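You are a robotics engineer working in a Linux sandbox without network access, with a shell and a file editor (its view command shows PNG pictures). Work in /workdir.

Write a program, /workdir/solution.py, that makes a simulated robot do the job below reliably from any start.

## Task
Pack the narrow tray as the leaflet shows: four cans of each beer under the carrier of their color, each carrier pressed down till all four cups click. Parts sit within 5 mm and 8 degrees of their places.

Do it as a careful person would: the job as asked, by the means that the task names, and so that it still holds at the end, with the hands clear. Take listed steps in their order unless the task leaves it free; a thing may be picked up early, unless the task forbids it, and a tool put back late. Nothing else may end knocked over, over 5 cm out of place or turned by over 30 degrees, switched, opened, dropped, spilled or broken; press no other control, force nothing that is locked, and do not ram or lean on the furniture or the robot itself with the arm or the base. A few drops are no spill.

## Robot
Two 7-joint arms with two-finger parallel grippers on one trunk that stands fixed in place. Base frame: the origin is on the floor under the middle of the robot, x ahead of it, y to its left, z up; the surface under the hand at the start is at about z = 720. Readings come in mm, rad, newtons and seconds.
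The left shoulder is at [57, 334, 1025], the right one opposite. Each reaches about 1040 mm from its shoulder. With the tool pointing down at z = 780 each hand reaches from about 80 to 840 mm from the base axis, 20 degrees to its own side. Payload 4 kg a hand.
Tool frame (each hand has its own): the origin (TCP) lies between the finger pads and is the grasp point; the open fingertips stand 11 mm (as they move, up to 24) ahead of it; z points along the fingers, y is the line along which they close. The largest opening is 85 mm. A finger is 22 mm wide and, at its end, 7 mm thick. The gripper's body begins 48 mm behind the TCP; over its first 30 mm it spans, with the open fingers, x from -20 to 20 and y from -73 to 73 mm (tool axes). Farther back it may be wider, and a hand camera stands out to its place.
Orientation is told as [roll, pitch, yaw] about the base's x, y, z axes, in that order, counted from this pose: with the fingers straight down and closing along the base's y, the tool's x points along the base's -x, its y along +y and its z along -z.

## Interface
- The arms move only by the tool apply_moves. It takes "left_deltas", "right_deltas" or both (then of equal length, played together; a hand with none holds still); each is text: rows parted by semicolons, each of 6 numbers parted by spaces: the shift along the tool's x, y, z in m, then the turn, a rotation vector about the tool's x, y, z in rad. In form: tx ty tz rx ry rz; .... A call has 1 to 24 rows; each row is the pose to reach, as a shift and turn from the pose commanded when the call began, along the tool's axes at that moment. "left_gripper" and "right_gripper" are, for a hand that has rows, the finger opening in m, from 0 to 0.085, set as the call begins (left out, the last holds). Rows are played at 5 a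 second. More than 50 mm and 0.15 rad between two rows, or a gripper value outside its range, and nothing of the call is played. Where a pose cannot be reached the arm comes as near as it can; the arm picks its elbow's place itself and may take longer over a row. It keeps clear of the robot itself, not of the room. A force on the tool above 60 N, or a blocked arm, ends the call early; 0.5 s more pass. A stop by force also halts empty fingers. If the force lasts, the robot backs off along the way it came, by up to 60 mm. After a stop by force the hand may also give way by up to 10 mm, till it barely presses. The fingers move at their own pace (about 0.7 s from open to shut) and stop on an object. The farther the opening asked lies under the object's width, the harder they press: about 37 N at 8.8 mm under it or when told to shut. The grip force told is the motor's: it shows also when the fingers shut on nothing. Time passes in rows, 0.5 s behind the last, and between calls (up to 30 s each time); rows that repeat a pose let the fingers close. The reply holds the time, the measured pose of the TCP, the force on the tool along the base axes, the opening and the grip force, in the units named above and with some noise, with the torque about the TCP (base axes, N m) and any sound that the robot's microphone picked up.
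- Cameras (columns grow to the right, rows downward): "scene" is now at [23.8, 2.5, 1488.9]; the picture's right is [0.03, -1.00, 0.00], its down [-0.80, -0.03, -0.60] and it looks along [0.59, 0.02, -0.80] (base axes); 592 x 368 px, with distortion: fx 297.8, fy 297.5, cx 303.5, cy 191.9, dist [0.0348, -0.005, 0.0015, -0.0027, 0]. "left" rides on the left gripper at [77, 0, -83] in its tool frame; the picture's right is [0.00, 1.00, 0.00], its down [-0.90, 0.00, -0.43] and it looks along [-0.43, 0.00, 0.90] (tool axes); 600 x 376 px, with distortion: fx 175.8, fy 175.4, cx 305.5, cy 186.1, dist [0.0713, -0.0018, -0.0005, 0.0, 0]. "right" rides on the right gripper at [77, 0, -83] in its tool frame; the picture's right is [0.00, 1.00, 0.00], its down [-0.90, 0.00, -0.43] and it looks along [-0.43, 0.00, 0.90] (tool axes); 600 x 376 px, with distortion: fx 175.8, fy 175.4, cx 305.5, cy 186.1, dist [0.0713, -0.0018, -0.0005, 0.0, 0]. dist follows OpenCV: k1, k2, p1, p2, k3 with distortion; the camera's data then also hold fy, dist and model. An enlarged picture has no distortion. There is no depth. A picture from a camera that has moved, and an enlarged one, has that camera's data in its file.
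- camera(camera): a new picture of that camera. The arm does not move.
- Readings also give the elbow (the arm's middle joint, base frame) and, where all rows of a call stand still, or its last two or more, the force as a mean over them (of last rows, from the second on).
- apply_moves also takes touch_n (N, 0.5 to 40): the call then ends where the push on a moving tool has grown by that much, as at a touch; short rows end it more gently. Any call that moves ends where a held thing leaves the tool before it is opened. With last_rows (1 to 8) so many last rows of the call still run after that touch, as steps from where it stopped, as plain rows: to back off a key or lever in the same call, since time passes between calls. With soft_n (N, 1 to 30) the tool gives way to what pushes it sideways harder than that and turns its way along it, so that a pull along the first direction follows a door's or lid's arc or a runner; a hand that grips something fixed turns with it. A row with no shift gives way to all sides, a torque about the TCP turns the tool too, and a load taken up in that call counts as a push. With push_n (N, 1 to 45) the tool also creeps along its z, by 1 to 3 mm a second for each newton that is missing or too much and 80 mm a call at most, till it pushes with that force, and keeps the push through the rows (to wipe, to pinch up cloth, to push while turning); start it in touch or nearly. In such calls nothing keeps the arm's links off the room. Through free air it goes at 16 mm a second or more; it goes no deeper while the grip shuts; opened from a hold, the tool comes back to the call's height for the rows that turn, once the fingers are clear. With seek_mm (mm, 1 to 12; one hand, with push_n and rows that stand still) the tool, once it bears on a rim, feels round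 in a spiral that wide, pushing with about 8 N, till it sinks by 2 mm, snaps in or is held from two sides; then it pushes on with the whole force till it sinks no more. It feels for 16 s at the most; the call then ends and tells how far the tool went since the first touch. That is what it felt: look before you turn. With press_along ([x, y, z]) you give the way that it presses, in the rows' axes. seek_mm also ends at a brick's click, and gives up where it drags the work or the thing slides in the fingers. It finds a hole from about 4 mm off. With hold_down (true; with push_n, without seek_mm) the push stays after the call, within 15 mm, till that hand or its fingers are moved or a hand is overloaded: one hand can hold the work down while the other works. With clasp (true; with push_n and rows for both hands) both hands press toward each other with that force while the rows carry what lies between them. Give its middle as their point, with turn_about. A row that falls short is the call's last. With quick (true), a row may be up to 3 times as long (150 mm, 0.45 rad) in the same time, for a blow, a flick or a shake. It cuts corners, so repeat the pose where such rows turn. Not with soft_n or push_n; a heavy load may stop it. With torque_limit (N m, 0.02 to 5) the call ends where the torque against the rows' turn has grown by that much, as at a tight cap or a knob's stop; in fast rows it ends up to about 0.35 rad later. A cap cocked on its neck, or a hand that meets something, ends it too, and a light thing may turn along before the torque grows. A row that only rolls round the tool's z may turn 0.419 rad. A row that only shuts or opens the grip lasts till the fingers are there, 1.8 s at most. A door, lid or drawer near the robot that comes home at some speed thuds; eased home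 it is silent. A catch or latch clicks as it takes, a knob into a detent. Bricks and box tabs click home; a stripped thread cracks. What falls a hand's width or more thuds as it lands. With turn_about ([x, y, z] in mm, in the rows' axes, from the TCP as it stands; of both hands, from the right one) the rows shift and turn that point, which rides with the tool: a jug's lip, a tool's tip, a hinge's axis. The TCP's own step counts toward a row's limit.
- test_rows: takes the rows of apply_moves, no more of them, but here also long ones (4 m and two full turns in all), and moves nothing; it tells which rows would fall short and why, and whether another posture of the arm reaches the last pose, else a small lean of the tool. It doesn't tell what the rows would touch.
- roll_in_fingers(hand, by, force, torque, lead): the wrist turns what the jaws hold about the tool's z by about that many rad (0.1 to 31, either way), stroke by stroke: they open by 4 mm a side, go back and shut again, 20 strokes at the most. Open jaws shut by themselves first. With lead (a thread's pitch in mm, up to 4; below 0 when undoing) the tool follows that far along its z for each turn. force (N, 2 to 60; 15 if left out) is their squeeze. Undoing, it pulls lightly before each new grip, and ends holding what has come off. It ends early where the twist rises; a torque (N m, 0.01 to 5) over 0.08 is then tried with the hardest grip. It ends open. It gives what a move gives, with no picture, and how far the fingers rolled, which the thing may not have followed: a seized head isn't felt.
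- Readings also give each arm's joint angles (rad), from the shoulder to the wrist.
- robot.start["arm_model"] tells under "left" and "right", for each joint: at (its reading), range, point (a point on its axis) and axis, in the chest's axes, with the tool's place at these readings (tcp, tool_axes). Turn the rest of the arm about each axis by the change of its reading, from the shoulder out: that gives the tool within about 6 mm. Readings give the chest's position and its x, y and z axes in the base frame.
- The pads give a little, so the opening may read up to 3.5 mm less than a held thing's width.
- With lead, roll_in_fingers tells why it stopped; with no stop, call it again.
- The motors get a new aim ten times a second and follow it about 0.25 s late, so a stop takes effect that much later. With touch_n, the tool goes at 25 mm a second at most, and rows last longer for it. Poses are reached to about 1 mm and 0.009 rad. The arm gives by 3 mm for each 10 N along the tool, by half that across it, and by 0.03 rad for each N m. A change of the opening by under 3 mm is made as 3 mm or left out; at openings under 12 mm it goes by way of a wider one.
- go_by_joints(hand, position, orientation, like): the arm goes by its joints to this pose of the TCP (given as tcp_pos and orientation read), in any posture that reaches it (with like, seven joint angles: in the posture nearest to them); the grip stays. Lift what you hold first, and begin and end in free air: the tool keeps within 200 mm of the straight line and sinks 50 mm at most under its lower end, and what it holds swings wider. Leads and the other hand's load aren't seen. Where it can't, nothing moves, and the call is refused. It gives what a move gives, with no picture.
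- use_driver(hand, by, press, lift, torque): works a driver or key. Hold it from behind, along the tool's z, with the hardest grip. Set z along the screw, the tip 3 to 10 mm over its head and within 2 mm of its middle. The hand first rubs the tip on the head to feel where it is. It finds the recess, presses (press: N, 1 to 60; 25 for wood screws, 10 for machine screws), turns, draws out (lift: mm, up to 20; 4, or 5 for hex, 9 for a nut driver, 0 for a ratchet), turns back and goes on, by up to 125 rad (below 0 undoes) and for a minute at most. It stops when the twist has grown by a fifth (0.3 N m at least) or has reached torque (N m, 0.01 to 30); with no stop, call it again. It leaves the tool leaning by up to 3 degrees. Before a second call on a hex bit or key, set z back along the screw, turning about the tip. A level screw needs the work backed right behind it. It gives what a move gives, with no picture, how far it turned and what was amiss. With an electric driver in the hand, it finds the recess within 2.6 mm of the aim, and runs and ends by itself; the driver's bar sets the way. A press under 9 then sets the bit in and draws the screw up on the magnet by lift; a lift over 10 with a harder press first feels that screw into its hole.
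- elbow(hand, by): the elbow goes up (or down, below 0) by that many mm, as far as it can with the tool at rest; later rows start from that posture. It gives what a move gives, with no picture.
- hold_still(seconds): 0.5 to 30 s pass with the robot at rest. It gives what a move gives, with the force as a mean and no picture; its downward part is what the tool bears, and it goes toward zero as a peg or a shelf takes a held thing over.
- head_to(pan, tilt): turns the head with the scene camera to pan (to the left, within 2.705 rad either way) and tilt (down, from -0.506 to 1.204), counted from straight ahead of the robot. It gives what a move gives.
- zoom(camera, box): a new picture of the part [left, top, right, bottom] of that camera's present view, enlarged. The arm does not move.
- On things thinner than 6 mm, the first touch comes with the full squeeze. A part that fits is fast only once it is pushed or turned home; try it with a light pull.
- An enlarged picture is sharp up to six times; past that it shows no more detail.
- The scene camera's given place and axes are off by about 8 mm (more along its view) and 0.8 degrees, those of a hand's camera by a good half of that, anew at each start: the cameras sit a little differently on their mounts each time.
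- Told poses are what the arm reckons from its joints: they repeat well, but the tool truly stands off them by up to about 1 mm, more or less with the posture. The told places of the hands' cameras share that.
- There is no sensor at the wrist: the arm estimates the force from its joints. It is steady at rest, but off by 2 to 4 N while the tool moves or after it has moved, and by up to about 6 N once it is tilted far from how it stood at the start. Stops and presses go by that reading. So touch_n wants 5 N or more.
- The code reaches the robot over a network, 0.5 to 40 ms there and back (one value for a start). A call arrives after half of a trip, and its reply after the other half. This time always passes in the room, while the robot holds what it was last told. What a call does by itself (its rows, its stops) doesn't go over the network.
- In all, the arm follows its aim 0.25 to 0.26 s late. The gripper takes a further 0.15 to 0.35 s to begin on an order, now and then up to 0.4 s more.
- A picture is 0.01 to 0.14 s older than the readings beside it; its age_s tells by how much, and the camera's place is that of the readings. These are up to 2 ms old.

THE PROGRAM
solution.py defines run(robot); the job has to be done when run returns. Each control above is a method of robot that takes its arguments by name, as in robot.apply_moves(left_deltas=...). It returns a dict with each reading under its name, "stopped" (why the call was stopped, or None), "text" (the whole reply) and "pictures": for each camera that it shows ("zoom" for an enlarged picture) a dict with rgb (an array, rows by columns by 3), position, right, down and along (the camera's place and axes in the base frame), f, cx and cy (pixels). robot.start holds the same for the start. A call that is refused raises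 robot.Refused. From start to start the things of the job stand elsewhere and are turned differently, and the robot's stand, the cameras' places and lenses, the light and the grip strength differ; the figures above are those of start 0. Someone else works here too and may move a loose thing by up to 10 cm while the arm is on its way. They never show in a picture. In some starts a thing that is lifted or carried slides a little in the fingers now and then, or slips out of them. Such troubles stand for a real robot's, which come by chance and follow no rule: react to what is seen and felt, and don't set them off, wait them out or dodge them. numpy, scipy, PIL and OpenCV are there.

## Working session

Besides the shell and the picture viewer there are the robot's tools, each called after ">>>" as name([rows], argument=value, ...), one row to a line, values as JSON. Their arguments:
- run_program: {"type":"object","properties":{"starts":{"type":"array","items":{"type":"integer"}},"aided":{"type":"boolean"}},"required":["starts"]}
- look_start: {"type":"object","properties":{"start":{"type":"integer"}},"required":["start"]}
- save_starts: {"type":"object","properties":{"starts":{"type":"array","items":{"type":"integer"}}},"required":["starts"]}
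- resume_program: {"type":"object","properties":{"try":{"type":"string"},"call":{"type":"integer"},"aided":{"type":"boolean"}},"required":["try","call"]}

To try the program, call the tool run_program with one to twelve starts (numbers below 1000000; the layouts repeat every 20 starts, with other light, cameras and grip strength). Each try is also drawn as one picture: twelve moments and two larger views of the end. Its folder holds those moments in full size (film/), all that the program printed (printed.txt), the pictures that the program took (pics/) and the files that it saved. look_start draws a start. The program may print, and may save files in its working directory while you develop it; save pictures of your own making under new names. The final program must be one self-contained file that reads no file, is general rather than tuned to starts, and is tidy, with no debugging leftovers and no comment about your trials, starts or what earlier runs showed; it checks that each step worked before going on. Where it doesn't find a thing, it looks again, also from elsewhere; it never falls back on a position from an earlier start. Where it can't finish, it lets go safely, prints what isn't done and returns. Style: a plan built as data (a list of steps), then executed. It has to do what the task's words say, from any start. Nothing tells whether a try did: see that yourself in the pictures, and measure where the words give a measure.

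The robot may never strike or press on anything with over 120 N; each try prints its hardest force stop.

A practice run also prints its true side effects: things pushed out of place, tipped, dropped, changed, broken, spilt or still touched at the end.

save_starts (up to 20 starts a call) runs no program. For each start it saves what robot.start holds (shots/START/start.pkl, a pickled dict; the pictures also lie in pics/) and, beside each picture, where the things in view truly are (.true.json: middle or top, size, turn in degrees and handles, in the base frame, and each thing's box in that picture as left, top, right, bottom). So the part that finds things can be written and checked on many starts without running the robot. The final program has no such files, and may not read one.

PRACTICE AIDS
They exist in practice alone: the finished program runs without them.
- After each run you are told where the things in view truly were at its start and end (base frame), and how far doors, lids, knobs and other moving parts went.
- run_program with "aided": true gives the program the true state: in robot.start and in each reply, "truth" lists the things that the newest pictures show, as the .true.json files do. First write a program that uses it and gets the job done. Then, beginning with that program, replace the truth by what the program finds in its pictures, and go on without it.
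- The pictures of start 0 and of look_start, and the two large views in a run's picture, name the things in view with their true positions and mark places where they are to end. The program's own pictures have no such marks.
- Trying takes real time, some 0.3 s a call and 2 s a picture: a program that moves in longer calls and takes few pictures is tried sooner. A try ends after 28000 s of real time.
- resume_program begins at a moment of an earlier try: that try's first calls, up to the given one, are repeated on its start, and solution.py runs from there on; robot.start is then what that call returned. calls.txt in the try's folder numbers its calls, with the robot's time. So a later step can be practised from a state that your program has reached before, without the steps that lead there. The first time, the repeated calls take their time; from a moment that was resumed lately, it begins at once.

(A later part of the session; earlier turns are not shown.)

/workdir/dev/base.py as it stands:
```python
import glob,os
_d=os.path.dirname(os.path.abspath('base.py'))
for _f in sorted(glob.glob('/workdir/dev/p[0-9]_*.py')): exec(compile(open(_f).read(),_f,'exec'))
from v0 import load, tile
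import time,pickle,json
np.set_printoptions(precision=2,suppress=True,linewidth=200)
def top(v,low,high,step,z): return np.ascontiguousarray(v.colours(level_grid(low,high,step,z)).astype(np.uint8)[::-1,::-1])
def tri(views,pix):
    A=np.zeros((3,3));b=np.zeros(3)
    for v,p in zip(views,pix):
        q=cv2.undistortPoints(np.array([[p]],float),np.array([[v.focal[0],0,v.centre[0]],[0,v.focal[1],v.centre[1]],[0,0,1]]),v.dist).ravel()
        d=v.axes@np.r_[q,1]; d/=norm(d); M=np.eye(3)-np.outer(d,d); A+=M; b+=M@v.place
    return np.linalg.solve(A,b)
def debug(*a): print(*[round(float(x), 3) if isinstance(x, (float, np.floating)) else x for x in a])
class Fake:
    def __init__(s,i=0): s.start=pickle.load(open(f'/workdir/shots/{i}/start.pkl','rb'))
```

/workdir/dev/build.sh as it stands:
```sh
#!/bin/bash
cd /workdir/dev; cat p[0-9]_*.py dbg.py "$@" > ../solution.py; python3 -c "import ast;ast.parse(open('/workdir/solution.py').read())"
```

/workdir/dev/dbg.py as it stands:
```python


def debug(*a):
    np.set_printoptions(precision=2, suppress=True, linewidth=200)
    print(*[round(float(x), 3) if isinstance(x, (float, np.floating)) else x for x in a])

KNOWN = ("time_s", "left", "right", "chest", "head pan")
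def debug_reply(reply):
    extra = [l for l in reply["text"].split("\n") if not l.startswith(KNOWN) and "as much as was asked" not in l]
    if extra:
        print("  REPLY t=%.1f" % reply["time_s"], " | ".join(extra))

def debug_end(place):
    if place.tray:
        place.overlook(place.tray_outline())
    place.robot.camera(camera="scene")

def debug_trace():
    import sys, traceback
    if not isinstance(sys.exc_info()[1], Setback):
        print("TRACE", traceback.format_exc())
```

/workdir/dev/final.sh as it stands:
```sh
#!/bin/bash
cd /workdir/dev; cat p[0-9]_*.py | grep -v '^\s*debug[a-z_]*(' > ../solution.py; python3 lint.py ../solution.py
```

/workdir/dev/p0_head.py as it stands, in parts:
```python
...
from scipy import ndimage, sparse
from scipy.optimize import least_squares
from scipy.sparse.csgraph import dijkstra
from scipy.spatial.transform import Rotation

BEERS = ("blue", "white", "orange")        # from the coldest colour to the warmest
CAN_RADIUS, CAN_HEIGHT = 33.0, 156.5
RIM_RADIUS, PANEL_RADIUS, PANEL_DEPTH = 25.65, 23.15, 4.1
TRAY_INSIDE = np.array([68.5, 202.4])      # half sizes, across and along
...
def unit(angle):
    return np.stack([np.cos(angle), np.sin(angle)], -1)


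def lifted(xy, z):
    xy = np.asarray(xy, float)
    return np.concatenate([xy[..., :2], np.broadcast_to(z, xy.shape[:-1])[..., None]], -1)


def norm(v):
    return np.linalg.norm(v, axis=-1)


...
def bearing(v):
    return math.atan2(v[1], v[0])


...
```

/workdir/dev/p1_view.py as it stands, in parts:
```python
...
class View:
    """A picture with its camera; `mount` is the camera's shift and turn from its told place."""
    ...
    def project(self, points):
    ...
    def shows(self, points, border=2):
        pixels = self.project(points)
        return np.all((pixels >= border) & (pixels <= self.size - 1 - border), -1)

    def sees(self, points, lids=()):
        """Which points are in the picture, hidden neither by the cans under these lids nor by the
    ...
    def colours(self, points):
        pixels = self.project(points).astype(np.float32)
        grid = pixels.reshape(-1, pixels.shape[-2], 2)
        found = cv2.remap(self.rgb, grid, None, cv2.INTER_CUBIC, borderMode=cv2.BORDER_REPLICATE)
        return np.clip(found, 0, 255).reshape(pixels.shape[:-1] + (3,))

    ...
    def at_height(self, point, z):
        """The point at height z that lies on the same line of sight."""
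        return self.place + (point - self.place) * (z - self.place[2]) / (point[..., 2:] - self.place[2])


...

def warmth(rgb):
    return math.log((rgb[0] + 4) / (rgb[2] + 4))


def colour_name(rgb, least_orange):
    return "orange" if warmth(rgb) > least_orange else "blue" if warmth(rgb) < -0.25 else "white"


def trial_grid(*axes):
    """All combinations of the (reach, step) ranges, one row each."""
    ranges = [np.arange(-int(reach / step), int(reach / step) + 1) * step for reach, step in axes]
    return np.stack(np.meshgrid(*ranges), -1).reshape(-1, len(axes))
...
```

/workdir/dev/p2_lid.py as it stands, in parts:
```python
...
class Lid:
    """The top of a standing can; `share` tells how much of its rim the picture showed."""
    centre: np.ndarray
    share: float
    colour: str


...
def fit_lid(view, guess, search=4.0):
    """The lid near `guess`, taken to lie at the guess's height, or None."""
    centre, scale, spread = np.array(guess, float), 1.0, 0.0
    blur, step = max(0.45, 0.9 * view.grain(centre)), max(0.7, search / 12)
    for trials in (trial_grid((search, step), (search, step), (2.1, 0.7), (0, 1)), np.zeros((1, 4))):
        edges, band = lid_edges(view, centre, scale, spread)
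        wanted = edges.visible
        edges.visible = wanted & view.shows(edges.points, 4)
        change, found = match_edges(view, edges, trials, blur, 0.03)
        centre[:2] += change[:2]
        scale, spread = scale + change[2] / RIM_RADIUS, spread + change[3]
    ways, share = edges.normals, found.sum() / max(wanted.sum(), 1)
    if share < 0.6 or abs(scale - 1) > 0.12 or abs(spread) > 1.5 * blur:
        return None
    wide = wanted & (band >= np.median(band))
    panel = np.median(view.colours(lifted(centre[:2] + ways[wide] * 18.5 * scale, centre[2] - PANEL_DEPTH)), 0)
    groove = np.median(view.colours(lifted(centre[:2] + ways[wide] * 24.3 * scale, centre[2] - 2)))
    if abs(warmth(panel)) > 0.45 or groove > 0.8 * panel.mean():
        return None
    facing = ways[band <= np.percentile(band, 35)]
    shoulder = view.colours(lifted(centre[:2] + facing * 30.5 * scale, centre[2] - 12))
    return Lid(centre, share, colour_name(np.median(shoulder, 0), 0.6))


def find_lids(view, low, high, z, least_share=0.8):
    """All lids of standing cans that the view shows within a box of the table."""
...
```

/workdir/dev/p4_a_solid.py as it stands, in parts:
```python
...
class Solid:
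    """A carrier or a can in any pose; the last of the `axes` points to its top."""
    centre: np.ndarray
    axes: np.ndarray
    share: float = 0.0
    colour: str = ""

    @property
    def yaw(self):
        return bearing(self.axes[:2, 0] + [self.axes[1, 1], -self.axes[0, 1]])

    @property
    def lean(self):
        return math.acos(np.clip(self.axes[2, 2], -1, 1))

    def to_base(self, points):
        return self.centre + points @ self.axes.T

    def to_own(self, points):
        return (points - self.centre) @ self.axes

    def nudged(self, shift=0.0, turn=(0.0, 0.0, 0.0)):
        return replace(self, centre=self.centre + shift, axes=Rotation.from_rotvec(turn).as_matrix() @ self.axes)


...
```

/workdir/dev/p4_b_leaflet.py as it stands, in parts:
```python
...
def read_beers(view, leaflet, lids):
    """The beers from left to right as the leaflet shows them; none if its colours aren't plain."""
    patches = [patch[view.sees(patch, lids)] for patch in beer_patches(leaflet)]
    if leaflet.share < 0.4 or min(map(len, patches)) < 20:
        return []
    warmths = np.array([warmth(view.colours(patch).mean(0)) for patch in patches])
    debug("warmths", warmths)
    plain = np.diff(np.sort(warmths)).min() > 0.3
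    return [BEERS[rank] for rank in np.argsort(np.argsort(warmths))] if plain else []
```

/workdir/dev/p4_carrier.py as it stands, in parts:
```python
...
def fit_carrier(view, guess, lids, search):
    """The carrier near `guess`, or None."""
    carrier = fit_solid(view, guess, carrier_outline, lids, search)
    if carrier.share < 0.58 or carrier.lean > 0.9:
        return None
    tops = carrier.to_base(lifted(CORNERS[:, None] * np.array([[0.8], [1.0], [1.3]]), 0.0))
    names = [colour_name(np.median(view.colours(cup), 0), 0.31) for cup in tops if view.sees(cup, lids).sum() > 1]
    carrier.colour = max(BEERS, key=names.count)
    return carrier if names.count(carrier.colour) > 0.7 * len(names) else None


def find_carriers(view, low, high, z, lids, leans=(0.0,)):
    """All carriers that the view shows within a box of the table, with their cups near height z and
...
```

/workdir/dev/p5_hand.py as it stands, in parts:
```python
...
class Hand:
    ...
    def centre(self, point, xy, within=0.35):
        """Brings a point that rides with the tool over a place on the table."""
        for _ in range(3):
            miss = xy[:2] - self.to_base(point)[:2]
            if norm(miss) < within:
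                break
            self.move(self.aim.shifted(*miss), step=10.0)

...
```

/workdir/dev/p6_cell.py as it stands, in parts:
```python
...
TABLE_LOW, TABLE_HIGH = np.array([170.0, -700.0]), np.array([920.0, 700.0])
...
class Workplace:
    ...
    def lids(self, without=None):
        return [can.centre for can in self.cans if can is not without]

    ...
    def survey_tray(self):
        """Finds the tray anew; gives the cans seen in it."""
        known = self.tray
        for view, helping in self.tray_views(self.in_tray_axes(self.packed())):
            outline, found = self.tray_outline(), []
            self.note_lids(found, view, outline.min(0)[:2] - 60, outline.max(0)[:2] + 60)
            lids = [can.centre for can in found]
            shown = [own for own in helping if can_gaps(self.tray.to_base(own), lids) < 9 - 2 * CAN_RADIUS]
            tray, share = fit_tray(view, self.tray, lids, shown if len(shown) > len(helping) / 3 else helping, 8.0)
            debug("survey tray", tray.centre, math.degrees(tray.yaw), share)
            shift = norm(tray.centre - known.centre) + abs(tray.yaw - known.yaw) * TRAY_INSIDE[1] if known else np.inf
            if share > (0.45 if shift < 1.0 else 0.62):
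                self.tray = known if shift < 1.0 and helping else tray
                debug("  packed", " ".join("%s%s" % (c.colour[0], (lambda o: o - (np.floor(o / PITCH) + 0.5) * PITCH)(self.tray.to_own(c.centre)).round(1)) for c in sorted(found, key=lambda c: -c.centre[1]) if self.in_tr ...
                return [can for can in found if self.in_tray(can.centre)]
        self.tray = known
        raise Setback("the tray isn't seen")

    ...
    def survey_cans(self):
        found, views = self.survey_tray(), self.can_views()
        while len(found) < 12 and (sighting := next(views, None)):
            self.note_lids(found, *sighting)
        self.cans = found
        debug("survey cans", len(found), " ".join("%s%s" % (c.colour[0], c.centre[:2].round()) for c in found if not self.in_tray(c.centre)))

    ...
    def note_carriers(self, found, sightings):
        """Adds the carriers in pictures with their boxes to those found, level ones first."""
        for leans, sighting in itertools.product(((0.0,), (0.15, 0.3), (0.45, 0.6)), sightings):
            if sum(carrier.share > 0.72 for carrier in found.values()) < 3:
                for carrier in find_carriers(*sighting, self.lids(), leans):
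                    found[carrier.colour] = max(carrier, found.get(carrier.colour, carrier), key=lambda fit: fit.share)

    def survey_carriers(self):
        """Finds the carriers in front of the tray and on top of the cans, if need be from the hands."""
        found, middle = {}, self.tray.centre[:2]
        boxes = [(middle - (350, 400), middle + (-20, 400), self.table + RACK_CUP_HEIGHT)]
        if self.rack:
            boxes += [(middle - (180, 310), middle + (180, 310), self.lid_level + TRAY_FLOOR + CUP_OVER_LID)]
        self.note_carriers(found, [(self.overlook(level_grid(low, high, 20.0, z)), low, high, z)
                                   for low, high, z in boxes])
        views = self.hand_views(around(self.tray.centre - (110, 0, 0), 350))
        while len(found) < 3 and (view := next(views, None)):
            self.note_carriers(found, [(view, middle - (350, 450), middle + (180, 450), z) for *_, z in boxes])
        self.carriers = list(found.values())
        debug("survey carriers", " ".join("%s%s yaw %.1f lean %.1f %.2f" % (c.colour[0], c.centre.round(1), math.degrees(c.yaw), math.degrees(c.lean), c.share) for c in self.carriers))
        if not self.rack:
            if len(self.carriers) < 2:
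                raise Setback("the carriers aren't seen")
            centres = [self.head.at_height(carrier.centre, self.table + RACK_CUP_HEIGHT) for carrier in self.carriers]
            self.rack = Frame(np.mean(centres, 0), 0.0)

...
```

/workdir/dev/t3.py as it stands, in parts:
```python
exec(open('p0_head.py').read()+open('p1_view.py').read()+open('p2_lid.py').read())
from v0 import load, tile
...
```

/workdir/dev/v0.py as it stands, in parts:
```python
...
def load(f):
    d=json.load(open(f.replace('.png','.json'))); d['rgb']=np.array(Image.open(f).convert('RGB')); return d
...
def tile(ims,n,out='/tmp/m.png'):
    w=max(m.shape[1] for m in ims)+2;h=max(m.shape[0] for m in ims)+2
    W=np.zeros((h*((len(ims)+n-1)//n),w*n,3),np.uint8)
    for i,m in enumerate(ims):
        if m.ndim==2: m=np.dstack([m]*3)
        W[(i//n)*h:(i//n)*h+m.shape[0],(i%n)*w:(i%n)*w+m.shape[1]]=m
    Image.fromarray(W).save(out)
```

```bash
cd /workdir/dev && mkdir -p old/v50 && cp p[0-9]_*.py old/v50/ && cat > /tmp/sub.py <<'EOF'
def sub(name, *pairs):
    s = open(name).read()
    for a, b in pairs:
        assert s.count(a) == 1, (name, a, s.count(a))
        s = s.replace(a, b)
    open(name, "w").write(s)
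EOF
cat > /tmp/ed.py <<'EOF'
exec(open('/tmp/sub.py').read())
sub("p0_head.py",
    ("import least_squares\n", "import least_squares, linear_sum_assignment\n"),
    ('BEERS = ("blue", "white", "orange")        # from the coldest colour to the warmest\n',
     'BEERS = ("blue", "white", "orange")        # from the coldest colour to the warmest\nUSUAL_WARMTHS = (-0.6, 0.1, 0.8)\n'))
sub("p1_view.py",
    ('''def warmth(rgb):
    return math.log((rgb[0] + 4) / (rgb[2] + 4))


def colour_name(rgb, least_orange):
    return "orange" if warmth(rgb) > least_orange else "blue" if warmth(rgb) < -0.25 else "white"
''', '''def warmth(rgb):
    return np.log((rgb[..., 0] + 4) / (rgb[..., 2] + 4))


def name_colours(things, each):
    """Names things by how their colours compare, given that there are so many of each colour at most."""
    misses = np.subtract.outer([thing.warmth for thing in things], np.repeat(USUAL_WARMTHS, each))
    for index, slot in zip(*linear_sum_assignment(misses ** 2)):
        things[index].colour = BEERS[slot // each]
    return things
'''))
sub("p2_lid.py",
    ("    colour: str\n", '    warmth: float\n    colour: str = ""\n'),
    ('''    facing = ways[band <= np.percentile(band, 35)]
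    shoulder = view.colours(lifted(centre[:2] + facing * 30.5 * scale, centre[2] - 12))
    return Lid(centre, share, colour_name(np.median(shoulder, 0), 0.6))
''', '''    facing = unit(bearing(view.place - centre) + np.linspace(-1.5, 1.5, 31))
    shoulder = np.array([centre + lifted(facing * radius, -depth) for radius, depth in ((28.3, 7.5), (29.4, 9.5))])
    return Lid(centre, share, np.median(warmth(view.colours(shoulder))))
'''))
sub("p4_a_solid.py", ('    colour: str = ""\n', '    warmth: float = 0.0\n    colour: str = ""\n'))
sub("p4_carrier.py",
    ('    """The carrier near `guess`, or None."""\n', '    """The carrier near `guess`, or None; cups of unlike colours belong to two carriers."""\n'),
    ('''    names = [colour_name(np.median(view.colours(cup), 0), 0.31) for cup in tops if view.sees(cup, lids).sum() > 1]
    carrier.colour = max(BEERS, key=names.count)
    return carrier if names.count(carrier.colour) > 0.7 * len(names) else None
''', '''    warmths = np.array([np.median(warmth(view.colours(cup))) for cup in tops if view.sees(cup, lids).sum() > 1])
    tones = warmths.clip(-0.4, 0.5)
    if not len(tones) or np.mean(np.abs(tones - np.median(tones)) < 0.15) < 0.7:
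        return None
    return replace(carrier, warmth=np.median(warmths))
'''))
sub("p6_cell.py",
    ("        self.cans = found\n", "        self.cans = name_colours(found, 4)\n"),
    ('''        """Adds the carriers in pictures with their boxes to those found, level ones first."""
        for leans, sighting in itertools.product(((0.0,), (0.15, 0.3), (0.45, 0.6)), sightings):
            if sum(carrier.share > 0.72 for carrier in found.values()) < 3:
                for carrier in find_carriers(*sighting, self.lids(), leans):
                    found[carrier.colour] = max(carrier, found.get(carrier.colour, carrier), key=lambda fit: fit.share)
''', '''        """Adds the carriers in pictures with their boxes to those found, level ones first; of two fits at
        one place the better one stays."""
        for leans, sighting in itertools.product(((0.0,), (0.15, 0.3), (0.45, 0.6)), sightings):
            if sum(carrier.share > 0.72 for carrier in found) < 3:
                fits = sorted(found + find_carriers(*sighting, self.lids(), leans), key=lambda fit: -fit.share)
                spots = np.array([self.head.at_height(fit.centre, self.lid_level) for fit in fits])
                found[:] = [fit for i, fit in enumerate(fits) if np.all(norm(spots[:i] - spots[i]) > 55)][:3]
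'''),
    ("        found, middle = {}, self.tray.centre[:2]\n", "        found, middle = [], self.tray.centre[:2]\n"),
    ("        self.carriers = list(found.values())\n", "        self.carriers = name_colours(found, 1)\n"),
    ('debug("  packed", " ".join("%s%s" % (c.colour[0], ', 'debug("  packed", " ".join("%.1f%s" % (c.warmth, '),
    ('"%s%s yaw %.1f lean %.1f %.2f" % (c.colour[0], ', '"%s %.2f %s yaw %.1f lean %.1f %.2f" % (c.colour[0], c.warmth, '),
    ('"%s%s" % (c.colour[0], c.centre[:2].round())', '"%s%s" % (c.colour[:1], c.centre[:2].round())'))
sub("p4_b_leaflet.py",
    ("    return [BEERS[rank] for rank in np.argsort(np.argsort(warmths))] if plain else []\n",
     "    return [BEERS[rank] for rank in np.argsort(np.argsort(warmths))] if plain else []\n"))
EOF
python3 /tmp/ed.py && ./final.sh; grep -n "self.cans\b" p6_cell.py | cut -c1-140
cat > t58.py <<'EOF'
exec(open('base.py').read())
res=pickle.load(open('/tmp/lidcols.pkl','rb'))
ims=[]
for r in res:
    w=np.median(warmth(r[5][1:3]))
    if -0.45<w<-0.05 or 0.3<w<0.8:
        print(r[0],r[1],r[2].round(),round(w,2))
        v=View(load(f'/workdir/runs/{r[0]}/pics{r[1]}_zoom.png')); p=v.project(r[2]); im=v.rgb.astype(np.uint8).copy(); cv2.circle(im,tuple(p.astype(int)),4,(255,0,0),-1); ims.append(im)
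tile(ims[:6],2)
print(name_colours([],4))
EOF
python3 t58.py
```

```text
2062 lines; debug mentions 0
51:        self.cans, self.carriers, self.beers = [], [], []
60:        return [can.centre for can in self.cans if can is not without]
74:        return next((can for can in self.cans if can.colour == self.beers[column // 2]
216:        self.cans = []
218:            self.note_lids(self.cans, view, low, high)
313:        self.cans = name_colours(found, 4)
329:        owns, tops = np.array(self.in_tray_axes(self.cans)), lifted(tops, z)
330:        telling = [own for own, can in zip(owns, self.cans) if can.colour not in covered]
336:                for can, own, top, seen in zip(self.cans, owns, nearest, shown):
338:                debug("survey full", self.tray.centre, math.degrees(self.tray.yaw), shown.sum(), " ".join("%s%s" % (c.colour[0], (lambda
046_start81 /457 [557. 136. 878.] 0.74
046_start85 /393 [484. 137. 878.] 0.49
050_start14 /079 [322. 198. 878.] -0.13
050_start19 /313 [734.  93. 878.] 0.77
[]
```

View /tmp/m.png

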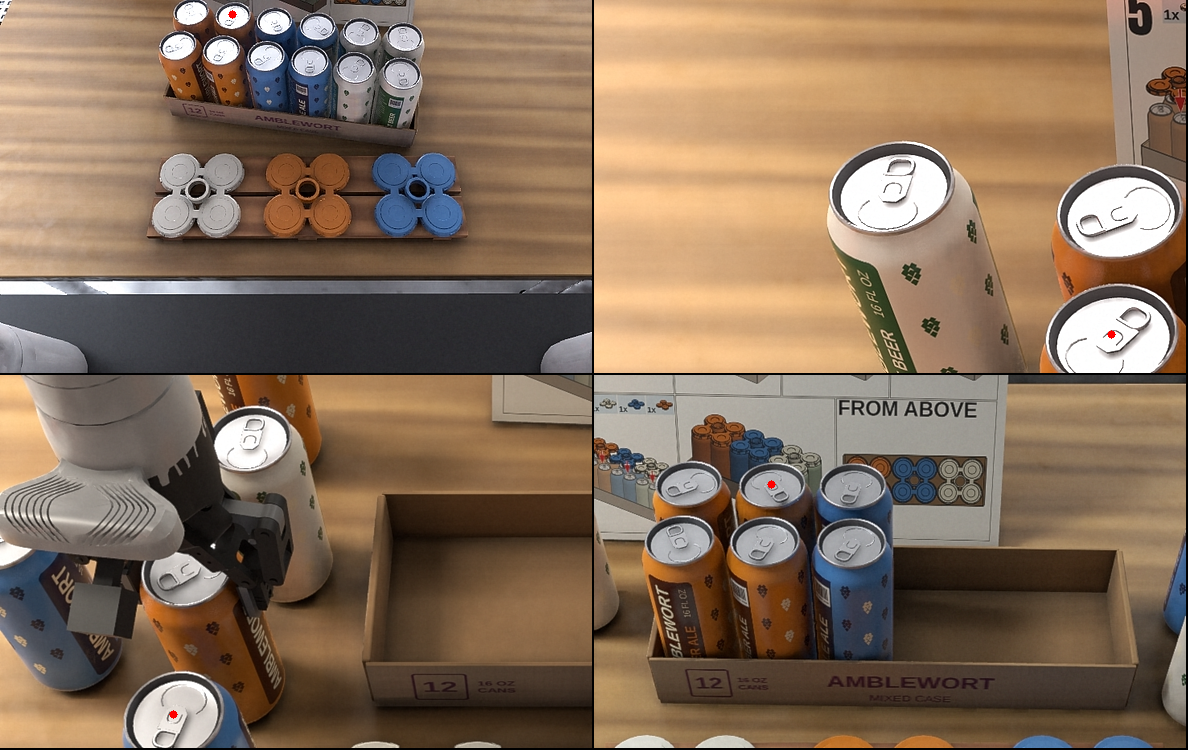

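```bash
cd /workdir/dev && cat > /tmp/ed.py <<'EOF'
exec(open('/tmp/sub.py').read())
sub("p2_lid.py",
    ('''    return Lid(centre, share, np.median(warmth(view.colours(shoulder))))
''', '''    warmths = warmth(view.colours(shoulder))[view.shows(shoulder)]
    return Lid(centre, share, np.median(warmths) if len(warmths) else 0.0)
'''))
EOF
python3 /tmp/ed.py && ./final.sh; cat > t59.py <<'EOF'
import sys
exec(open('base.py').read())
from multiprocessing import Pool
def one(run):
    out=[]
    fs=sorted(glob.glob(f'{run}/pics/*_zoom.json'))
    vs=[f for f in fs[22:] if json.load(open(f))['position'][2]>1400]
    for f in vs[1::3]+vs[::4]:
        v=View(load(f[:-5]+'.png'))
        out+=[(l.warmth,f[14:-10],l.centre) for l in find_lids(v,TABLE_LOW,TABLE_HIGH,878.0)]
    return out
runs=sorted(glob.glob('/workdir/runs/046_*')+glob.glob('/workdir/runs/049_*')+glob.glob('/workdir/runs/050_*'))
with Pool(2) as p: res=p.map(one,runs)
for run,r in zip(runs,res):
    w=np.array([x[0] for x in r]); print(run[14:],len(w),[np.percentile(w[m],[0,100]).round(2).tolist() for m in (w<-.25,(w>=-.25)&(w<.45),w>=.45)])
EOF
export OMP_NUM_THREADS=1; time timeout 570 python3 t59.py
```

```text
2063 lines; debug mentions 0
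046_start80 228 [[-0.81, -0.57], [0.19, 0.29], [1.32, 1.75]]
046_start81 231 [[-0.98, -0.7], [0.01, 0.09], [0.74, 1.26]]
046_start82 264 [[-0.98, -0.65], [0.06, 0.14], [1.11, 1.6]]
046_start83 213 [[-0.93, -0.63], [0.1, 0.15], [1.16, 1.78]]
046_start84 209 [[-0.9, -0.67], [0.08, 0.15], [1.19, 1.77]]
046_start85 239 [[-0.81, -0.52], [0.14, 0.25], [0.98, 1.96]]
046_start86 224 [[-0.81, -0.54], [0.14, 0.2], [1.06, 1.41]]
046_start87 213 [[-0.88, -0.63], [0.18, 0.22], [1.39, 1.99]]
049_start10 282 [[-0.97, -0.71], [0.07, 0.16], [0.97, 1.48]]
049_start11 225 [[-0.88, -0.64], [0.13, 0.23], [1.14, 1.76]]
049_start12 242 [[-0.94, -0.71], [0.1, 0.17], [1.35, 1.99]]
049_start13 229 [[-0.83, -0.59], [0.18, 0.25], [1.32, 2.02]]
049_start8 235 [[-0.88, -0.53], [0.12, 0.2], [1.11, 1.58]]
049_start9 230 [[-0.94, -0.71], [0.11, 0.17], [1.02, 1.82]]
050_start14 229 [[-0.85, -0.56], [0.15, 0.27], [1.31, 2.03]]
050_start15 233 [[-0.82, -0.6], [0.16, 0.26], [1.22, 1.96]]
050_start16 223 [[-0.91, -0.6], [0.12, 0.22], [1.21, 1.6]]
050_start17 206 [[-0.86, -0.57], [0.09, 0.2], [1.19, 1.51]]
050_start18 236 [[-0.9, -0.58], [0.14, 0.22], [1.22, 1.96]]
050_start19 108 [[-0.82, -0.72], [0.07, 0.16], [0.77, 1.54]]
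real	2m57.695s
user	5m11.223s
sys	0m20.838s
```

```bash
cd /workdir/dev && ./build.sh && wc -l ../solution.py
```

```text
2121 ../solution.py
```

>>> run_program(starts=[19,10])

```text
start 19: the program ran to its end; ended at 450 s after 382 calls; force stops 0; side effects: none; picture: runs/051_start19/film.png
truly, at the start (base frame, mm): 
truly, at the end (base frame, mm): 
 [  6.55 -53.45  14.  ]
not in reach left [ 21.55 -53.45  14.  ]
not in reach left [  6.55 -60.95  20.  ]
not in reach left [ 21.55 -60.95  20.  ]
Setback while trying to stand two cans of their beer in column 5 of the tray: no way is found to move the can
survey tray [693.46   3.03 779.3 ] -0.949 0.938
  packed 1.4[0.4 0.2] 1.6[1.5 0.9] 1.2[ 1.1 -0.2] 0.7[-0.2 -0.2] -0.9[-0.1  0.3] -0.9[-0.2 -0.3] -0.8[-1.   0.8] -0.9[1.4 0.7]
survey cans 12 w[477. 423.] w[735. 293.] w[ 624. -266.] w[ 732. -397.]
not in reach left [  6.55 -53.45  14.  ]
not in reach left [ 21.55 -53.45  14.  ]
not in reach left [  6.55 -60.95  20.  ]
not in reach left [ 21.55 -60.95  20.  ]
Setback while trying to stand two cans of their beer in column 5 of the tray: no way is found to move the can
survey tray [693.46   3.03 779.3 ] -0.95 0.938
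  packed 1.5[0.4 0.2] 1.5[1.5 0.9] 1.2[ 1.1 -0.2] 0.7[-0.2 -0.2] -0.9[-0.1  0.3] -0.9[-0.2 -0.3] -0.8[-1.   0.8] -0.9[1.4 0.7]
survey cans 12 w[477. 423.] w[735. 293.] w[ 624. -266.] w[ 732. -397.]
not in reach left [  6.55 -53.45  14.  ]
not in reach left [ 21.55 -53.45  14.  ]
not in reach left [  6.55 -60.95  20.  ]
not in reach left [ 21.55 -60.95  20.  ]
Setback while trying to stand two cans of their beer in column 5 of the tray: no way is found to move the can
survey tray [693.46   3.03 779.3 ] -0.949 0.943
  packed 1.4[0.4 0.2] 1.5[1.5 0.9] 1.2[ 1.1 -0.2] 0.7[-0.2 -0.2] -0.9[-0.1  0.3] -0.9[-0.2 -0.3] -0.8[-1.   0.8] -0.9[1.4 0.7]
survey cans 12 w[477. 423.] w[735. 293.] w[ 624. -266.] w[ 732. -397.]
not in reach left [  6.55 -53.45  14.  ]
not in reach left [ 21.55 -53.45  14.  ]
not in reach left [  6.55 -60.95  20.  ]
not in reach left [ 21.55 -60.95  20.  ]
Setback while trying to stand two cans of their beer in column 5 of the tray: no way is found to move the can
survey tray [693.46   3.03 779.3 ] -0.951 0.941
  packed 1.4[0.4 0.2] 1.5[1.5 0.9] 1.2[ 1.1 -0.2] 0.7[-0.2 -0.2] -0.9[-0.1  0.3] -0.9[-0.2 -0.3] -0.8[-1.   0.8] -0.9[1.4 0.7]
survey cans 12 w[477. 423.] w[735. 293.] w[ 624. -266.] w[ 732. -397.]
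Not done: stand two cans of their beer in column 5 of the tray
Not done: stand two cans of their beer in column 6 of the tray
Not done: lay its carrier on the left four cans
Not done: press the left carrier till four cups click
Not done: lay its carrier on the middle four cans
Not done: press the middle carrier till four cups click
Not done: lay its carrier on the right four cans
Not done: press the right carrier till four cups click

start 10: the program ran to its end; ended at 771 s after 589 calls; force stops 0; side effects: none; picture: runs/051_start10/film.png
truly, at the start (base frame, mm): 
truly, at the end (base frame, mm): narrow can tray middle [552.0, -34.0, 750.0], turned -100.0 degrees; orange can carrier middle [576.0, 99.0, 883.0], turned -100.0 degrees; blue can carrier middle [552.0, -33.0, 883.0], turned -100.0 degrees; white can carrier middle [529.0, -165.0, 883.0], turned -101.0 degrees; amber ale can middle [549.0, 137.0, 802.0], turned -3.0 degrees; amber ale can middle [614.0, 126.0, 802.0], turned -126.0 degrees; amber ale can middle [537.0, 71.0, 802.0], turned 31.0 degrees; amber ale can middle [603.0, 60.0, 802.0], turned -46.0 degrees; pale ale can middle [591.0, -7.0, 802.0], turned 81.0 degrees; pale ale can middle [525.0, 5.0, 802.0], turned 16.0 degrees; pale ale can middle [513.0, -60.0, 802.0], turned -163.0 degrees; pale ale can middle [579.0, -72.0, 802.0], turned -51.0 degrees; wheat beer can middle [503.0, -126.0, 802.0], turned 173.0 degrees; wheat beer can middle [568.0, -139.0, 802.0], turned 126.0 degrees; wheat beer can middle [556.0, -204.0, 802.0], turned -145.0 degrees; wheat beer can middle [491.0, -192.0, 802.0], turned 116.0 degrees
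.63 [550.  -33.6 883.7] yaw -9.9 lean 0.3 0.83 o 0.70 [576.4  98.7 880.2] yaw -9.5 lean 0.2 0.83 w 0.05 [354.8 125.8 750.2] yaw 0.2 lean 0.1 0.83
survey full [551.49 -33.63 778.55] -9.711 8 o[ 0.6 -0.2] o[0.6 0.2] o[ 0.8 -0. ] o[0.7 0.3] b[-0.4  0.2] b[-0.9  1. ] b[0.4 0.4] b[-1.1 -0.8] w[-0.1 -0. ] w[-0.1 -1.4] w[0.7 1.1] w[-0.5  0.1]
press right blue [0. 0.] t 657.1
  cup at [0.72 0.23 1.81]
  REPLY t=669.5 heard: snap
  cup 28.0 [1.22 1.03 1.21] 1
  cup at [-0.04 -0.12  1.91]
  REPLY t=677.2 heard: snap
  cup 28.0 [0.66 1.08 1.01] 2
  cup at [ 0.52 -0.27  2.11]
  cup 28.0 [ 0.12 -0.37  2.01] 2
  cup at [ 0.37 -0.42  1.91]
  REPLY t=692.0 heard: snap, snap
  cup 28.0 [ 1.47 -0.92  0.81] 4
survey carriers b -0.63 [549.7 -32.7 883.6] yaw -10.2 lean 0.3 0.83 w 0.05 [355.  125.9 749.8] yaw 0.1 lean 0.2 0.83 o 0.70 [576.8  99.1 880. ] yaw -9.6 lean 0.3 0.82
survey full [551.7  -33.17 778.55] -9.747 12 o[ 0.6 -0.2] o[0.7 0.1] o[ 0.7 -0.1] o[0.7 0.2] b[-0.3  0.7] b[-0.2  0.1] b[-1.1  0.5] b[-1.  -0.1] w[ 0.1 -0.1] w[ 0.1 -1.4] w[0.9 1. ] w[-0.3  0.1]
lay right white [355.05 125.86 749.85] [ 529.21 -165.35  883.45] [ 7.5  -2.79  8.17] t 696.8
 sighted [-0.21  0.47 -0.45] -0.082 0.15 0.915
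 held [-1.2   1.97 -2.07] -5.025 [-0.54 -0.05] 0.685
 held [-0.03  0.09 -0.31] 0.091 [ 0.07 -0.24] 0.731
 laid True [-0.5   0.41 -1.06] [0.94 0.39]
survey carriers b -0.64 [549.7 -32.6 883.6] yaw -10.3 lean 0.1 0.86 w 0.04 [ 528.  -164.8  883.8] yaw -10.0 lean 0.1 0.83 o 0.70 [576.8  99.2 880.1] yaw -9.6 lean 0.3 0.83
survey full [551.68 -33.09 778.55] -9.77 8 o[ 0.6 -0.2] o[0.6 0.1] o[ 0.7 -0.1] o[0.7 0.2] b[-0.4  0.7] b[-0.2  0.1] b[-1.1  0.5] b[-1.  -0.1] w[ 0.1 -0.1] w[ 0.1 -1.4] w[0.9 1. ] w[-0.3  0.1]
press right white [0. 0.] t 732.9
  cup at [0.07 0.01 1.71]
  REPLY t=744.0 heard: snap
  cup 28.0 [1.07 1.01 1.21] 1
  cup at [ 0.12 -0.22  2.21]
  REPLY t=751.2 heard: snap
  cup 28.0 [0.12 0.68 0.91] 2
  cup at [-0.15 -0.47  2.11]
  cup 28.0 [ 1.05 -0.77  1.81] 2
  cup at [ 0.2  -0.44  2.01]
  REPLY t=765.2 heard: snap, snap
  cup 28.0 [ 1.4  -0.94  0.61] 4
survey carriers o 0.69 [577.2  99.5 880. ] yaw -9.6 lean 0.2 0.83 b -0.63 [550.2 -32.2 883.5] yaw -10.4 lean 0.2 0.82 w 0.04 [ 531.3 -164.6  879.6] yaw -10.3 lean 0.3 0.79
survey full [551.94 -32.42 778.55] -9.838 12 o[ 0.5 -0.6] o[ 0.5 -0.2] o[ 0.7 -0.4] o[ 0.7 -0. ] b[-0.2  0.4] b[-0.1 -0.2] b[-1.   0.2] b[-0.9 -0.4] w[0.5 0.7] w[0.5 0.1] w[-0.2  1. ] w[-0.2  0.4]
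The tray is packed and all twelve cups have clicked.
```

```bash
cd /workdir/runs/051_start19; grep -n "^plan\|^not in\|Setback\|short\|swing\|^CAL\|LEAFLET" printed.txt | cut -c1-260 | head -50; tail -75 calls.txt | head -50 | tr '\n' ';'; cd /workdir/dev; cat lay.py t47.py t48.py
```

```text
19:CAL (np.float64(720.0968845649229), [-2.555804197871979, 6.241193775173523, 6.732497415133053, 0.006394029668110019, -0.007624668317383102, -0.004284897120218438], [[-0.42309678800264294, -3.657315211940861, 5.226604036970709, 0.0033893929450167287, 0.00930
25:LEAFLET [827.9  109.48 723.1 ] -1.745 0.537 ['orange', 'blue', 'white']
26:plan left orange [624.89 285.09] [729.77 169.88] cost 3.9 yaws 7 -1 tilt 8 rise 73 [ 0.98  0.11 18.  ] t 25.1
35:plan left orange [731.66 428.27] [662.78 170.99] cost 2.2 yaws 22 -1 tilt 8 rise 73 [ 0.92  0.36 18.  ] t 90.9
44:not in reach right [-8.45 51.55 25.  ]
45:not in reach right [-15.95  51.55  25.  ]
46:plan left orange [ 506.4  -281.69] [728.66 102.89] cost 11.5 yaws -46 44 tilt 20 rise 73 [ 3.86 -3.99 18.  ] t 129.6
55:plan right orange [ 626.54 -381.29] [661.67 104.  ] cost 5.8 yaws -8 44 tilt 14 rise 73 [ 4.69 -0.7  18.  ] t 41.1
64:plan right blue [524.32 302.21] [727.54  35.89] cost 12.1 yaws 44 44 tilt 25 rise 73 [ 4.5   4.36 18.  ] t 223.8
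73:plan left blue [621.8  448.39] [660.55  37.01] cost 5.7 yaws 22 44 tilt 8 rise 73 [ 3.71  1.46 18.  ] t 171.7
82:not in reach right [-8.45 44.05 14.  ]
83:plan right blue [ 726.21 -280.99] [726.43 -31.1 ] cost 9.0 yaws -8 44 tilt 20 rise 73 [ 5.49 -0.82 18.  ] t 265.8
92:not in reach right [-15.95  44.05   0.  ]
93:plan right blue [ 502.21 -381.53] [659.44 -29.98] cost 4.1 yaws -16 44 tilt 8 rise 73 [ 3.83 -1.09 18.  ] t 342.2
102:not in reach left [  6.55 -53.45  14.  ]
103:not in reach left [ 21.55 -53.45  14.  ]
104:not in reach left [  6.55 -60.95  20.  ]
105:not in reach left [ 21.55 -60.95  20.  ]
106:not in reach left [  6.55 -60.95  25.  ]
107:plan left white [475.6  421.25] [658.32 -96.97] cost 73.7 yaws 22 -61 tilt 25 rise 73 [ 3.04  1.2  15.  ] t 304.2
110:short [-2.66 -3.74  0.22] 4.594 [-0. -0.  0.] [ 0.15  1.41 -1.89  0.98  1.65  1.49  3.06]
112:Setback while trying to stand two cans of their beer in column 5 of the tray: the can isn't seen in the fingers
113:short [-2.4  -2.8   0.12] 3.69 [-0. -0.  0.] [-1.02  1.19 -1.95  2.17  1.48  1.66  1.56]
117:not in reach left [  6.55 -53.45  14.  ]
118:not in reach left [ 21.55 -53.45  14.  ]
119:not in reach left [  6.55 -60.95  20.  ]
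120:not in reach left [ 21.55 -60.95  20.  ]
121:Setback while trying to stand two cans of their beer in column 5 of the tray: no way is found to move the can
125:not in reach left [  6.55 -53.45  14.  ]
126:not in reach left [ 21.55 -53.45  14.  ]
127:not in reach left [  6.55 -60.95  20.  ]
128:not in reach left [ 21.55 -60.95  20.  ]
129:Setback while trying to stand two cans of their beer in column 5 of the tray: no way is found to move the can
133:not in reach left [  6.55 -53.45  14.  ]
134:not in reach left [ 21.55 -53.45  14.  ]
135:not in reach left [  6.55 -60.95  20.  ]
136:not in reach left [ 21.55 -60.95  20.  ]
137:Setback while trying to stand two cans of their beer in column 5 of the tray: no way is found to move the can
141:not in reach left [  6.55 -53.45  14.  ]
142:not in reach left [ 21.55 -53.45  14.  ]
143:not in reach left [  6.55 -60.95  20.  ]
144:not in reach left [ 21.55 -60.95  20.  ]
145:Setback while trying to stand two cans of their beer in column 5 of the tray: no way is found to move the can
149:not in reach left [  6.55 -53.45  14.  ]
150:not in reach left [ 21.55 -53.45  14.  ]
151:not in reach left [  6.55 -60.95  20.  ]
152:not in reach left [ 21.55 -60.95  20.  ]
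153:Setback while trying to stand two cans of their beer in column 5 of the tray: no way is found to move the can
308 380.4 s apply_moves;309 380.4 s zoom;310 380.8 s zoom;311 380.8 s zoom;312 383.5 s test_rows;313 383.5 s test_rows;314 383.5 s test_rows;315 383.5 s test_rows;316 383.5 s test_rows;317 383.5 s test_rows;318 385.4 s apply_moves;319 385.4 s zoom;320 386.3 s apply_moves;321 388.4 s apply_moves;322 389.3 s apply_moves;323 390.2 s apply_moves;324 392.1 s apply_moves;325 392.1 s zoom;326 392.2 s zoom;327 397.7 s apply_moves;328 403.8 s apply_moves;329 406.1 s apply_moves;330 407.2 s apply_moves;331 408.2 s apply_moves;332 408.2 s zoom;333 413.6 s apply_moves;334 418.9 s apply_moves;335 421.4 s apply_moves;336 422.5 s apply_moves;337 423.4 s apply_moves;338 427.2 s apply_moves;339 429.1 s apply_moves;340 430.7 s apply_moves;341 430.8 s test_rows;342 433.1 s apply_moves;343 433.1 s zoom;344 433.4 s zoom;345 433.5 s zoom;346 436.4 s test_rows;347 436.4 s test_rows;348 436.4 s test_rows;349 436.4 s test_rows;350 436.4 s zoom;351 436.8 s zoom;352 436.8 s zoom;353 439.9 s test_rows;354 439.9 s test_rows;355 439.9 s test_rows;356 439.9 s test_rows;357 439.9 s zoom;RUNS={0:'019_start20',1:'020_start1',2:'019_start22',3:'020_start3',4:'019_start24',5:'020_start5',6:'020_start6',7:'020_start7'}
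def layout(i):
    t=open(f'/workdir/runs/{RUNS[i]}/printed.txt').read().split('\n')
    L=eval([l for l in t if l.startswith('LAYOUT')][0][7:]); C=eval([l for l in t if l.startswith('CAL')][0][4:])
    v=View(load(sorted(glob.glob(f'/workdir/runs/{RUNS[i]}/pics/*_scene.png'))[-1]),np.array(C[1]))
    return L,C,v
def cal(run):
    return eval([l for l in open(f'/workdir/runs/{run}/printed.txt') if l.startswith('CAL')][0][4:])
def head_views(run):
    C=cal(run)
    for f in sorted(glob.glob(f'/workdir/runs/{run}/pics/*_zoom.png')):
        if json.load(open(f.replace('.png','.json')))['position'][2]>1400: yield f,View(load(f),np.array(C[1]))
exec(open('base.py').read()); exec(open('lay.py').read())
def offline(start,calrun,cans,tray,leaflet,rack):
    p=Workplace(Fake(start)); p.table=cal(calrun)[0]
    p.tray=Frame(lifted(np.array(tray[:2]),p.table+TRAY_HEIGHT),math.radians(tray[2]))
    p.leaflet=level_solid([*leaflet[:2],p.table+3],math.radians(leaflet[2])); p.rack=Frame(np.array([*rack,p.table+31]),0.0)
    p.cans=[Lid(np.array([*c[1:],p.lid_level]),1.0,1.0,c[0]) for c in cans]
    l=[l for l in open(f'/workdir/runs/{calrun}/printed.txt') if l.startswith('survey cans')][0]
    import re
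    n=list(map(float,re.findall(r"-?\d+\.?\d*",l))); p.stands=list(lifted(np.reshape(n[1:],(-1,2)),p.lid_level))
    return p
if __name__=='__main__':
    p=offline(60,'031_start60',[('o',527,281),('b',397,303),('b',572,429),('w',630,305),('o',735,371),('w',388,436),('o',679,-285),('b',421,-383),('w',560,-272),('w',682,-406),('b',557,17)],(580.8,8,3.03),(702,26.7,2.44),(407,7))
    can=resting_can(np.array([517.3,-326.2,p.table]),bearing([0.89,-0.46]),0)
    print(len(plan_raisings(p,can)), way_to_roll(p,can), p.bounds())
    way,leans=bearing(can.axes[:,2]),np.linspace(can.lean,0,10)
    for slide in (75,50,25,0):
        arc=raising_arc(can,leans,slide); print(slide,arc[0],arc[-1],free_gap(p,lifted(arc[-1:],p.table+20)))
        for hand,facing,opening in itertools.product(p.hands,(1,-1),(WIDE_OPEN,)):
            yaw,outline=hand.own_yaw(way+math.pi*(facing<0)),gripper_outline(opening)
            for swing,last in itertools.product(np.radians([90,60,32]),np.radians([55,32])):
                poses=[Pose(point,yaw,facing*(last-min(lean,swing))) for point,lean in zip(arc,leans)]
                sl=min(map(hand.slack,poses))
                if sl>-30: print('  ',hand.name,facing,np.degrees([swing,last]),round(sl),np.array([free_gap(p,q.place+outline@q.axes.T) for q in poses]).round())
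    body=lifted(can.to_base(np.outer([-45,0,45],UP)),p.lid_level); nearest=min(p.cans,key=lambda o: norm(o.centre-body[-1]))
    t=time.time(); plans=plan_aside(p,nearest,around(body,50).reshape(-1,3),list(body)); print(time.time()-t)
    for q in plans[:4]: print(q.hand.name,q.can.centre,q.target,q.cost,q.rise)
    nearest.centre=plans[0].target
    print([(round(c,2),h.name,o,np.degrees(ps[0].angles),np.degrees(ps[-1].angles)) for c,h,o,ps in plan_raisings(p,can)[:4]])
exec(open('base.py').read()); exec(open('lay.py').read())
import sys
def debug(*a): pass
Hand.reaches=lambda self,*poses: min(map(self.slack,poses))>-8
def random_layout(seed):
    r=np.random.default_rng(seed); p=Workplace(Fake(0))
    c=np.array([r.uniform(460,640),r.uniform(-100,100)]); yaw=math.radians(r.choice([r.uniform(-4,4),r.uniform(-16,16)]))
    p.tray=Frame(lifted(c,p.table+TRAY_HEIGHT),yaw); p.rack=Frame(np.array([c[0]-175-abs(yaw)*120,c[1],p.table+31]),0.0)
    p.leaflet=level_solid([c[0]+r.uniform(120,170)+abs(yaw)*120,c[1]+r.uniform(-110,110),p.table+3],r.uniform(-.1,.1))
    p.beers=list(r.permutation(BEERS))
    for side in (1,-1):
        while True:
            pts=[]
            for k in range(300):
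                q=c+[r.uniform(-230,160),side*r.uniform(258,465)]
                if all(norm(q-o)>98 for o in pts) and p.leaflet_gaps(q[None])[0]>8 and p.tray.outside(q,TRAY_INSIDE)>45 and p.rack.outside(q,RACK_SIZE)>38 and q[0]<770: pts.append(q)
                if len(pts)==6: break
            if len(pts)==6: break
        p.cans+=[Lid(lifted(q,p.lid_level),1,1,col) for q,col in zip(pts,r.permutation(BEERS*2))]
    return p
log=[]
def move_can(place,plans):
    plan=first_in_reach(plans); plan.can.centre=plan.target; log.append(plan)
for seed in range(int(sys.argv[1]),int(sys.argv[2])):
    p=random_layout(seed); log.clear(); t=time.time(); res='ok'
    try:
        for col in range(6):
            while not column_is_packed(p,col):
                pack_column(p,col)
                if len(log)>30: raise Setback('loop')
    except Setback as e: res='FAIL col %d %s'%(col,e)
    print(seed,res,'tray',p.tray.centre[:2].round(),round(math.degrees(p.tray.yaw)),'moves',len(log),'high',sum(q.rise==HIGH_RISE for q in log),'maxtilt',round(max([math.degrees(q.pick.tilt) for q in log],default=0)),'t',round(time.time()-t),flush=True)
```

>>> save_starts(starts=[8,9,10,11,12,13,14,15,16,17,18,19])

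```text
shots/8: start.pkl, 
shots/9: start.pkl, 
shots/10: start.pkl, 
shots/11: start.pkl, 
shots/12: start.pkl, 
shots/13: start.pkl, 
shots/14: start.pkl, 
shots/15: start.pkl, 
shots/16: start.pkl, 
shots/17: start.pkl, 
shots/18: start.pkl, 
shots/19: start.pkl, 
```

```bash
cd /workdir/dev; sed -n 99,116p ../runs/051_start19/printed.txt | cut -c1-250; python3 - <<'EOF'
import pickle,numpy as np
np.set_printoptions(precision=2,suppress=True,linewidth=200)
s=pickle.load(open('/workdir/shots/19/start.pkl','rb'))
for h in ('left','right'):
    for k,v in s['arm_model'][h].items(): print(h,k,np.array(v).tolist())
print(s['chest position'])
EOF
cd ../runs/051_start19/pics; ls | tail -60 | grep png | tr '\n' ' '; python3 - <<'EOF'
import json,glob
for f in sorted(glob.glob('*_zoom.json'))[-32:-14]:
    print(f,json.load(open(f))['position'])
EOF
cat /workdir/dev/e18.py
```

```text
survey tray [693.45   3.07 779.3 ] -0.959 0.872
  packed 1.4[0.3 0.3] 1.5[1.5 0.9] 1.2[ 1.  -0.2] 0.7[-0.2 -0.1] -0.8[-0.1  0.4] -0.9[-0.3 -0.2] -0.8[-1.1  0.9] -0.9[1.4 0.8]
survey cans 12 w[476. 421.] w[735. 293.] w[ 624. -266.] w[ 732. -397.]
not in reach left [  6.55 -53.45  14.  ]
not in reach left [ 21.55 -53.45  14.  ]
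not in reach left [  6.55 -60.95  20.  ]
not in reach left [ 21.55 -60.95  20.  ]
not in reach left [  6.55 -60.95  25.  ]
plan left white [475.6  421.25] [658.32 -96.97] cost 73.7 yaws 22 -61 tilt 25 rise 73 [ 3.04  1.2  15.  ] t 304.2
lid_drop 0.734 -0.389
 picked [0.56 0.36 0.  ] -0.389 66.0 38.0
short [-2.66 -3.74  0.22] 4.594 [-0. -0.  0.] [ 0.15  1.41 -1.89  0.98  1.65  1.49  3.06]
lid_drop 0.306 -0.517
Setback while trying to stand two cans of their beer in column 5 of the tray: the can isn't seen in the fingers
short [-2.4  -2.8   0.12] 3.69 [-0. -0.  0.] [-1.02  1.19 -1.95  2.17  1.48  1.66  1.56]
survey tray [693.49   2.96 779.3 ] -0.958 0.917
  packed 1.4[0.4 0.2] 1.6[1.5 0.9] 1.2[ 1.1 -0.2] 0.7[-0.2 -0.2] -0.8[-0.1  0.3] -0.9[-0.2 -0.3] -0.8[-1.   0.8] -0.9[1.4 0.7]
survey cans 12 w[477. 423.] w[735. 293.] w[ 624. -266.] w[ 732. -397.]
left at [-0.43406, 0.56618, -1.17583, 1.3638, 0.51836, 1.54252, 2.44643]
left range [[-3.05433, 3.05433], [-2.19911, 2.19911], [-3.05433, 3.05433], [0.03491, 2.53073], [-3.05433, 3.05433], [-2.04204, 2.04204], [-3.05433, 3.05433]]
left point [[60.0, 330.0, -128.4], [57.7, 334.9, 0.0], [157.4, 388.1, 177.6], [256.3, 431.3, 358.3], [413.0, 293.6, 355.5], [494.2, 225.8, 352.5], [494.1, 225.7, 185.0]]
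left axis [[0.0, 0.0, -1.0], [-0.4206, 0.9073, 0.0], [0.4866, 0.2256, 0.844], [0.545, 0.6767, -0.4951], [0.7682, -0.6395, -0.0285], [0.6398, 0.7685, 0.0003], [0.0, 0.0004, -1.0]]
left slides [False, False, False, False, False, False, False]
left tcp [494.1, 225.7, 43.0]
left tool_axes [[-1.0, -0.0009, 0.0], [-0.0009, 1.0, 0.0004], [0.0, 0.0004, -1.0]]
right at [0.00524, 0.35675, -0.65904, 1.49714, 0.22009, 1.36171, 2.46249]
right range [[-3.05433, 3.05433], [-2.19911, 2.19911], [-3.05433, 3.05433], [0.03491, 2.53073], [-3.05433, 3.05433], [-2.04204, 2.04204], [-3.05433, 3.05433]]
right point [[60.0, -330.0, -128.4], [60.0, -335.4, 0.0], [133.5, -341.4, 197.1], [203.3, -336.0, 395.6], [358.3, -202.8, 353.9], [438.9, -137.6, 332.1], [438.9, -137.3, 164.6]]
right axis [[0.0, 0.0, 1.0], [-0.0053, 1.0, 0.0], [-0.3493, -0.0018, -0.937], [-0.5779, 0.7876, 0.2139], [-0.7613, -0.6147, 0.2065], [-0.6282, 0.7781, 0.0003], [-0.0007, -0.0009, 1.0]]
right slides [False, False, False, False, False, False, False]
right tcp [439.0, -137.1, 22.6]
right tool_axes [[-1.0, -0.0002, -0.0007], [-0.0002, 1.0, 0.0009], [0.0007, 0.0009, -1.0]]
[-0.2, 0.1, 1024.8]
327_zoom.png 330_zoom.png 331_zoom.png 348_zoom.png 349_zoom.png 350_zoom.png 358_zoom.png 365_zoom.png 366_zoom.png 372_zoom.png 384_zoom.png 385_zoom.png 386_zoom.png 392_zoom.png 393_zoom.png 394_zoom.png 399_zoom.png 400_zoom.png 401_zoom.png 406_zoom.png 407_zoom.png 408_zoom.png 413_zoom.png 414_zoom.png 415_zoom.png 420_zoom.png 421_zoom.png 422_zoom.png 423_zoom.png 424_scene.png 317_zoom.json [22.2, -0.0, 1486.8]
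321_zoom.json [415.0, -356.6, 1005.8]
326_zoom.json [414.4, -355.7, 931.0]
327_zoom.json [22.1, -0.0, 1486.8]
330_zoom.json [593.8, -93.5, 1002.9]
331_zoom.json [22.3, -0.0, 1486.8]
348_zoom.json [22.1, -0.0, 1486.8]
349_zoom.json [22.2, -0.0, 1486.8]
350_zoom.json [22.2, -0.0, 1486.8]
358_zoom.json [374.8, 381.2, 979.5]
365_zoom.json [375.1, 382.6, 904.1]
366_zoom.json [22.2, -0.0, 1486.8]
372_zoom.json [606.5, -2.0, 975.1]
384_zoom.json [22.2, -0.0, 1486.8]
385_zoom.json [22.2, -0.0, 1486.8]
386_zoom.json [22.2, -0.0, 1486.8]
392_zoom.json [22.2, -0.0, 1486.8]
393_zoom.json [22.2, -0.0, 1486.8]

def run(robot):
    place = resumed(robot, START, f"031_start{START}")
    place.calibrated = True
    print([s.what for s in execute(place, build_plan()[:5])])
    debug_end(place)
```

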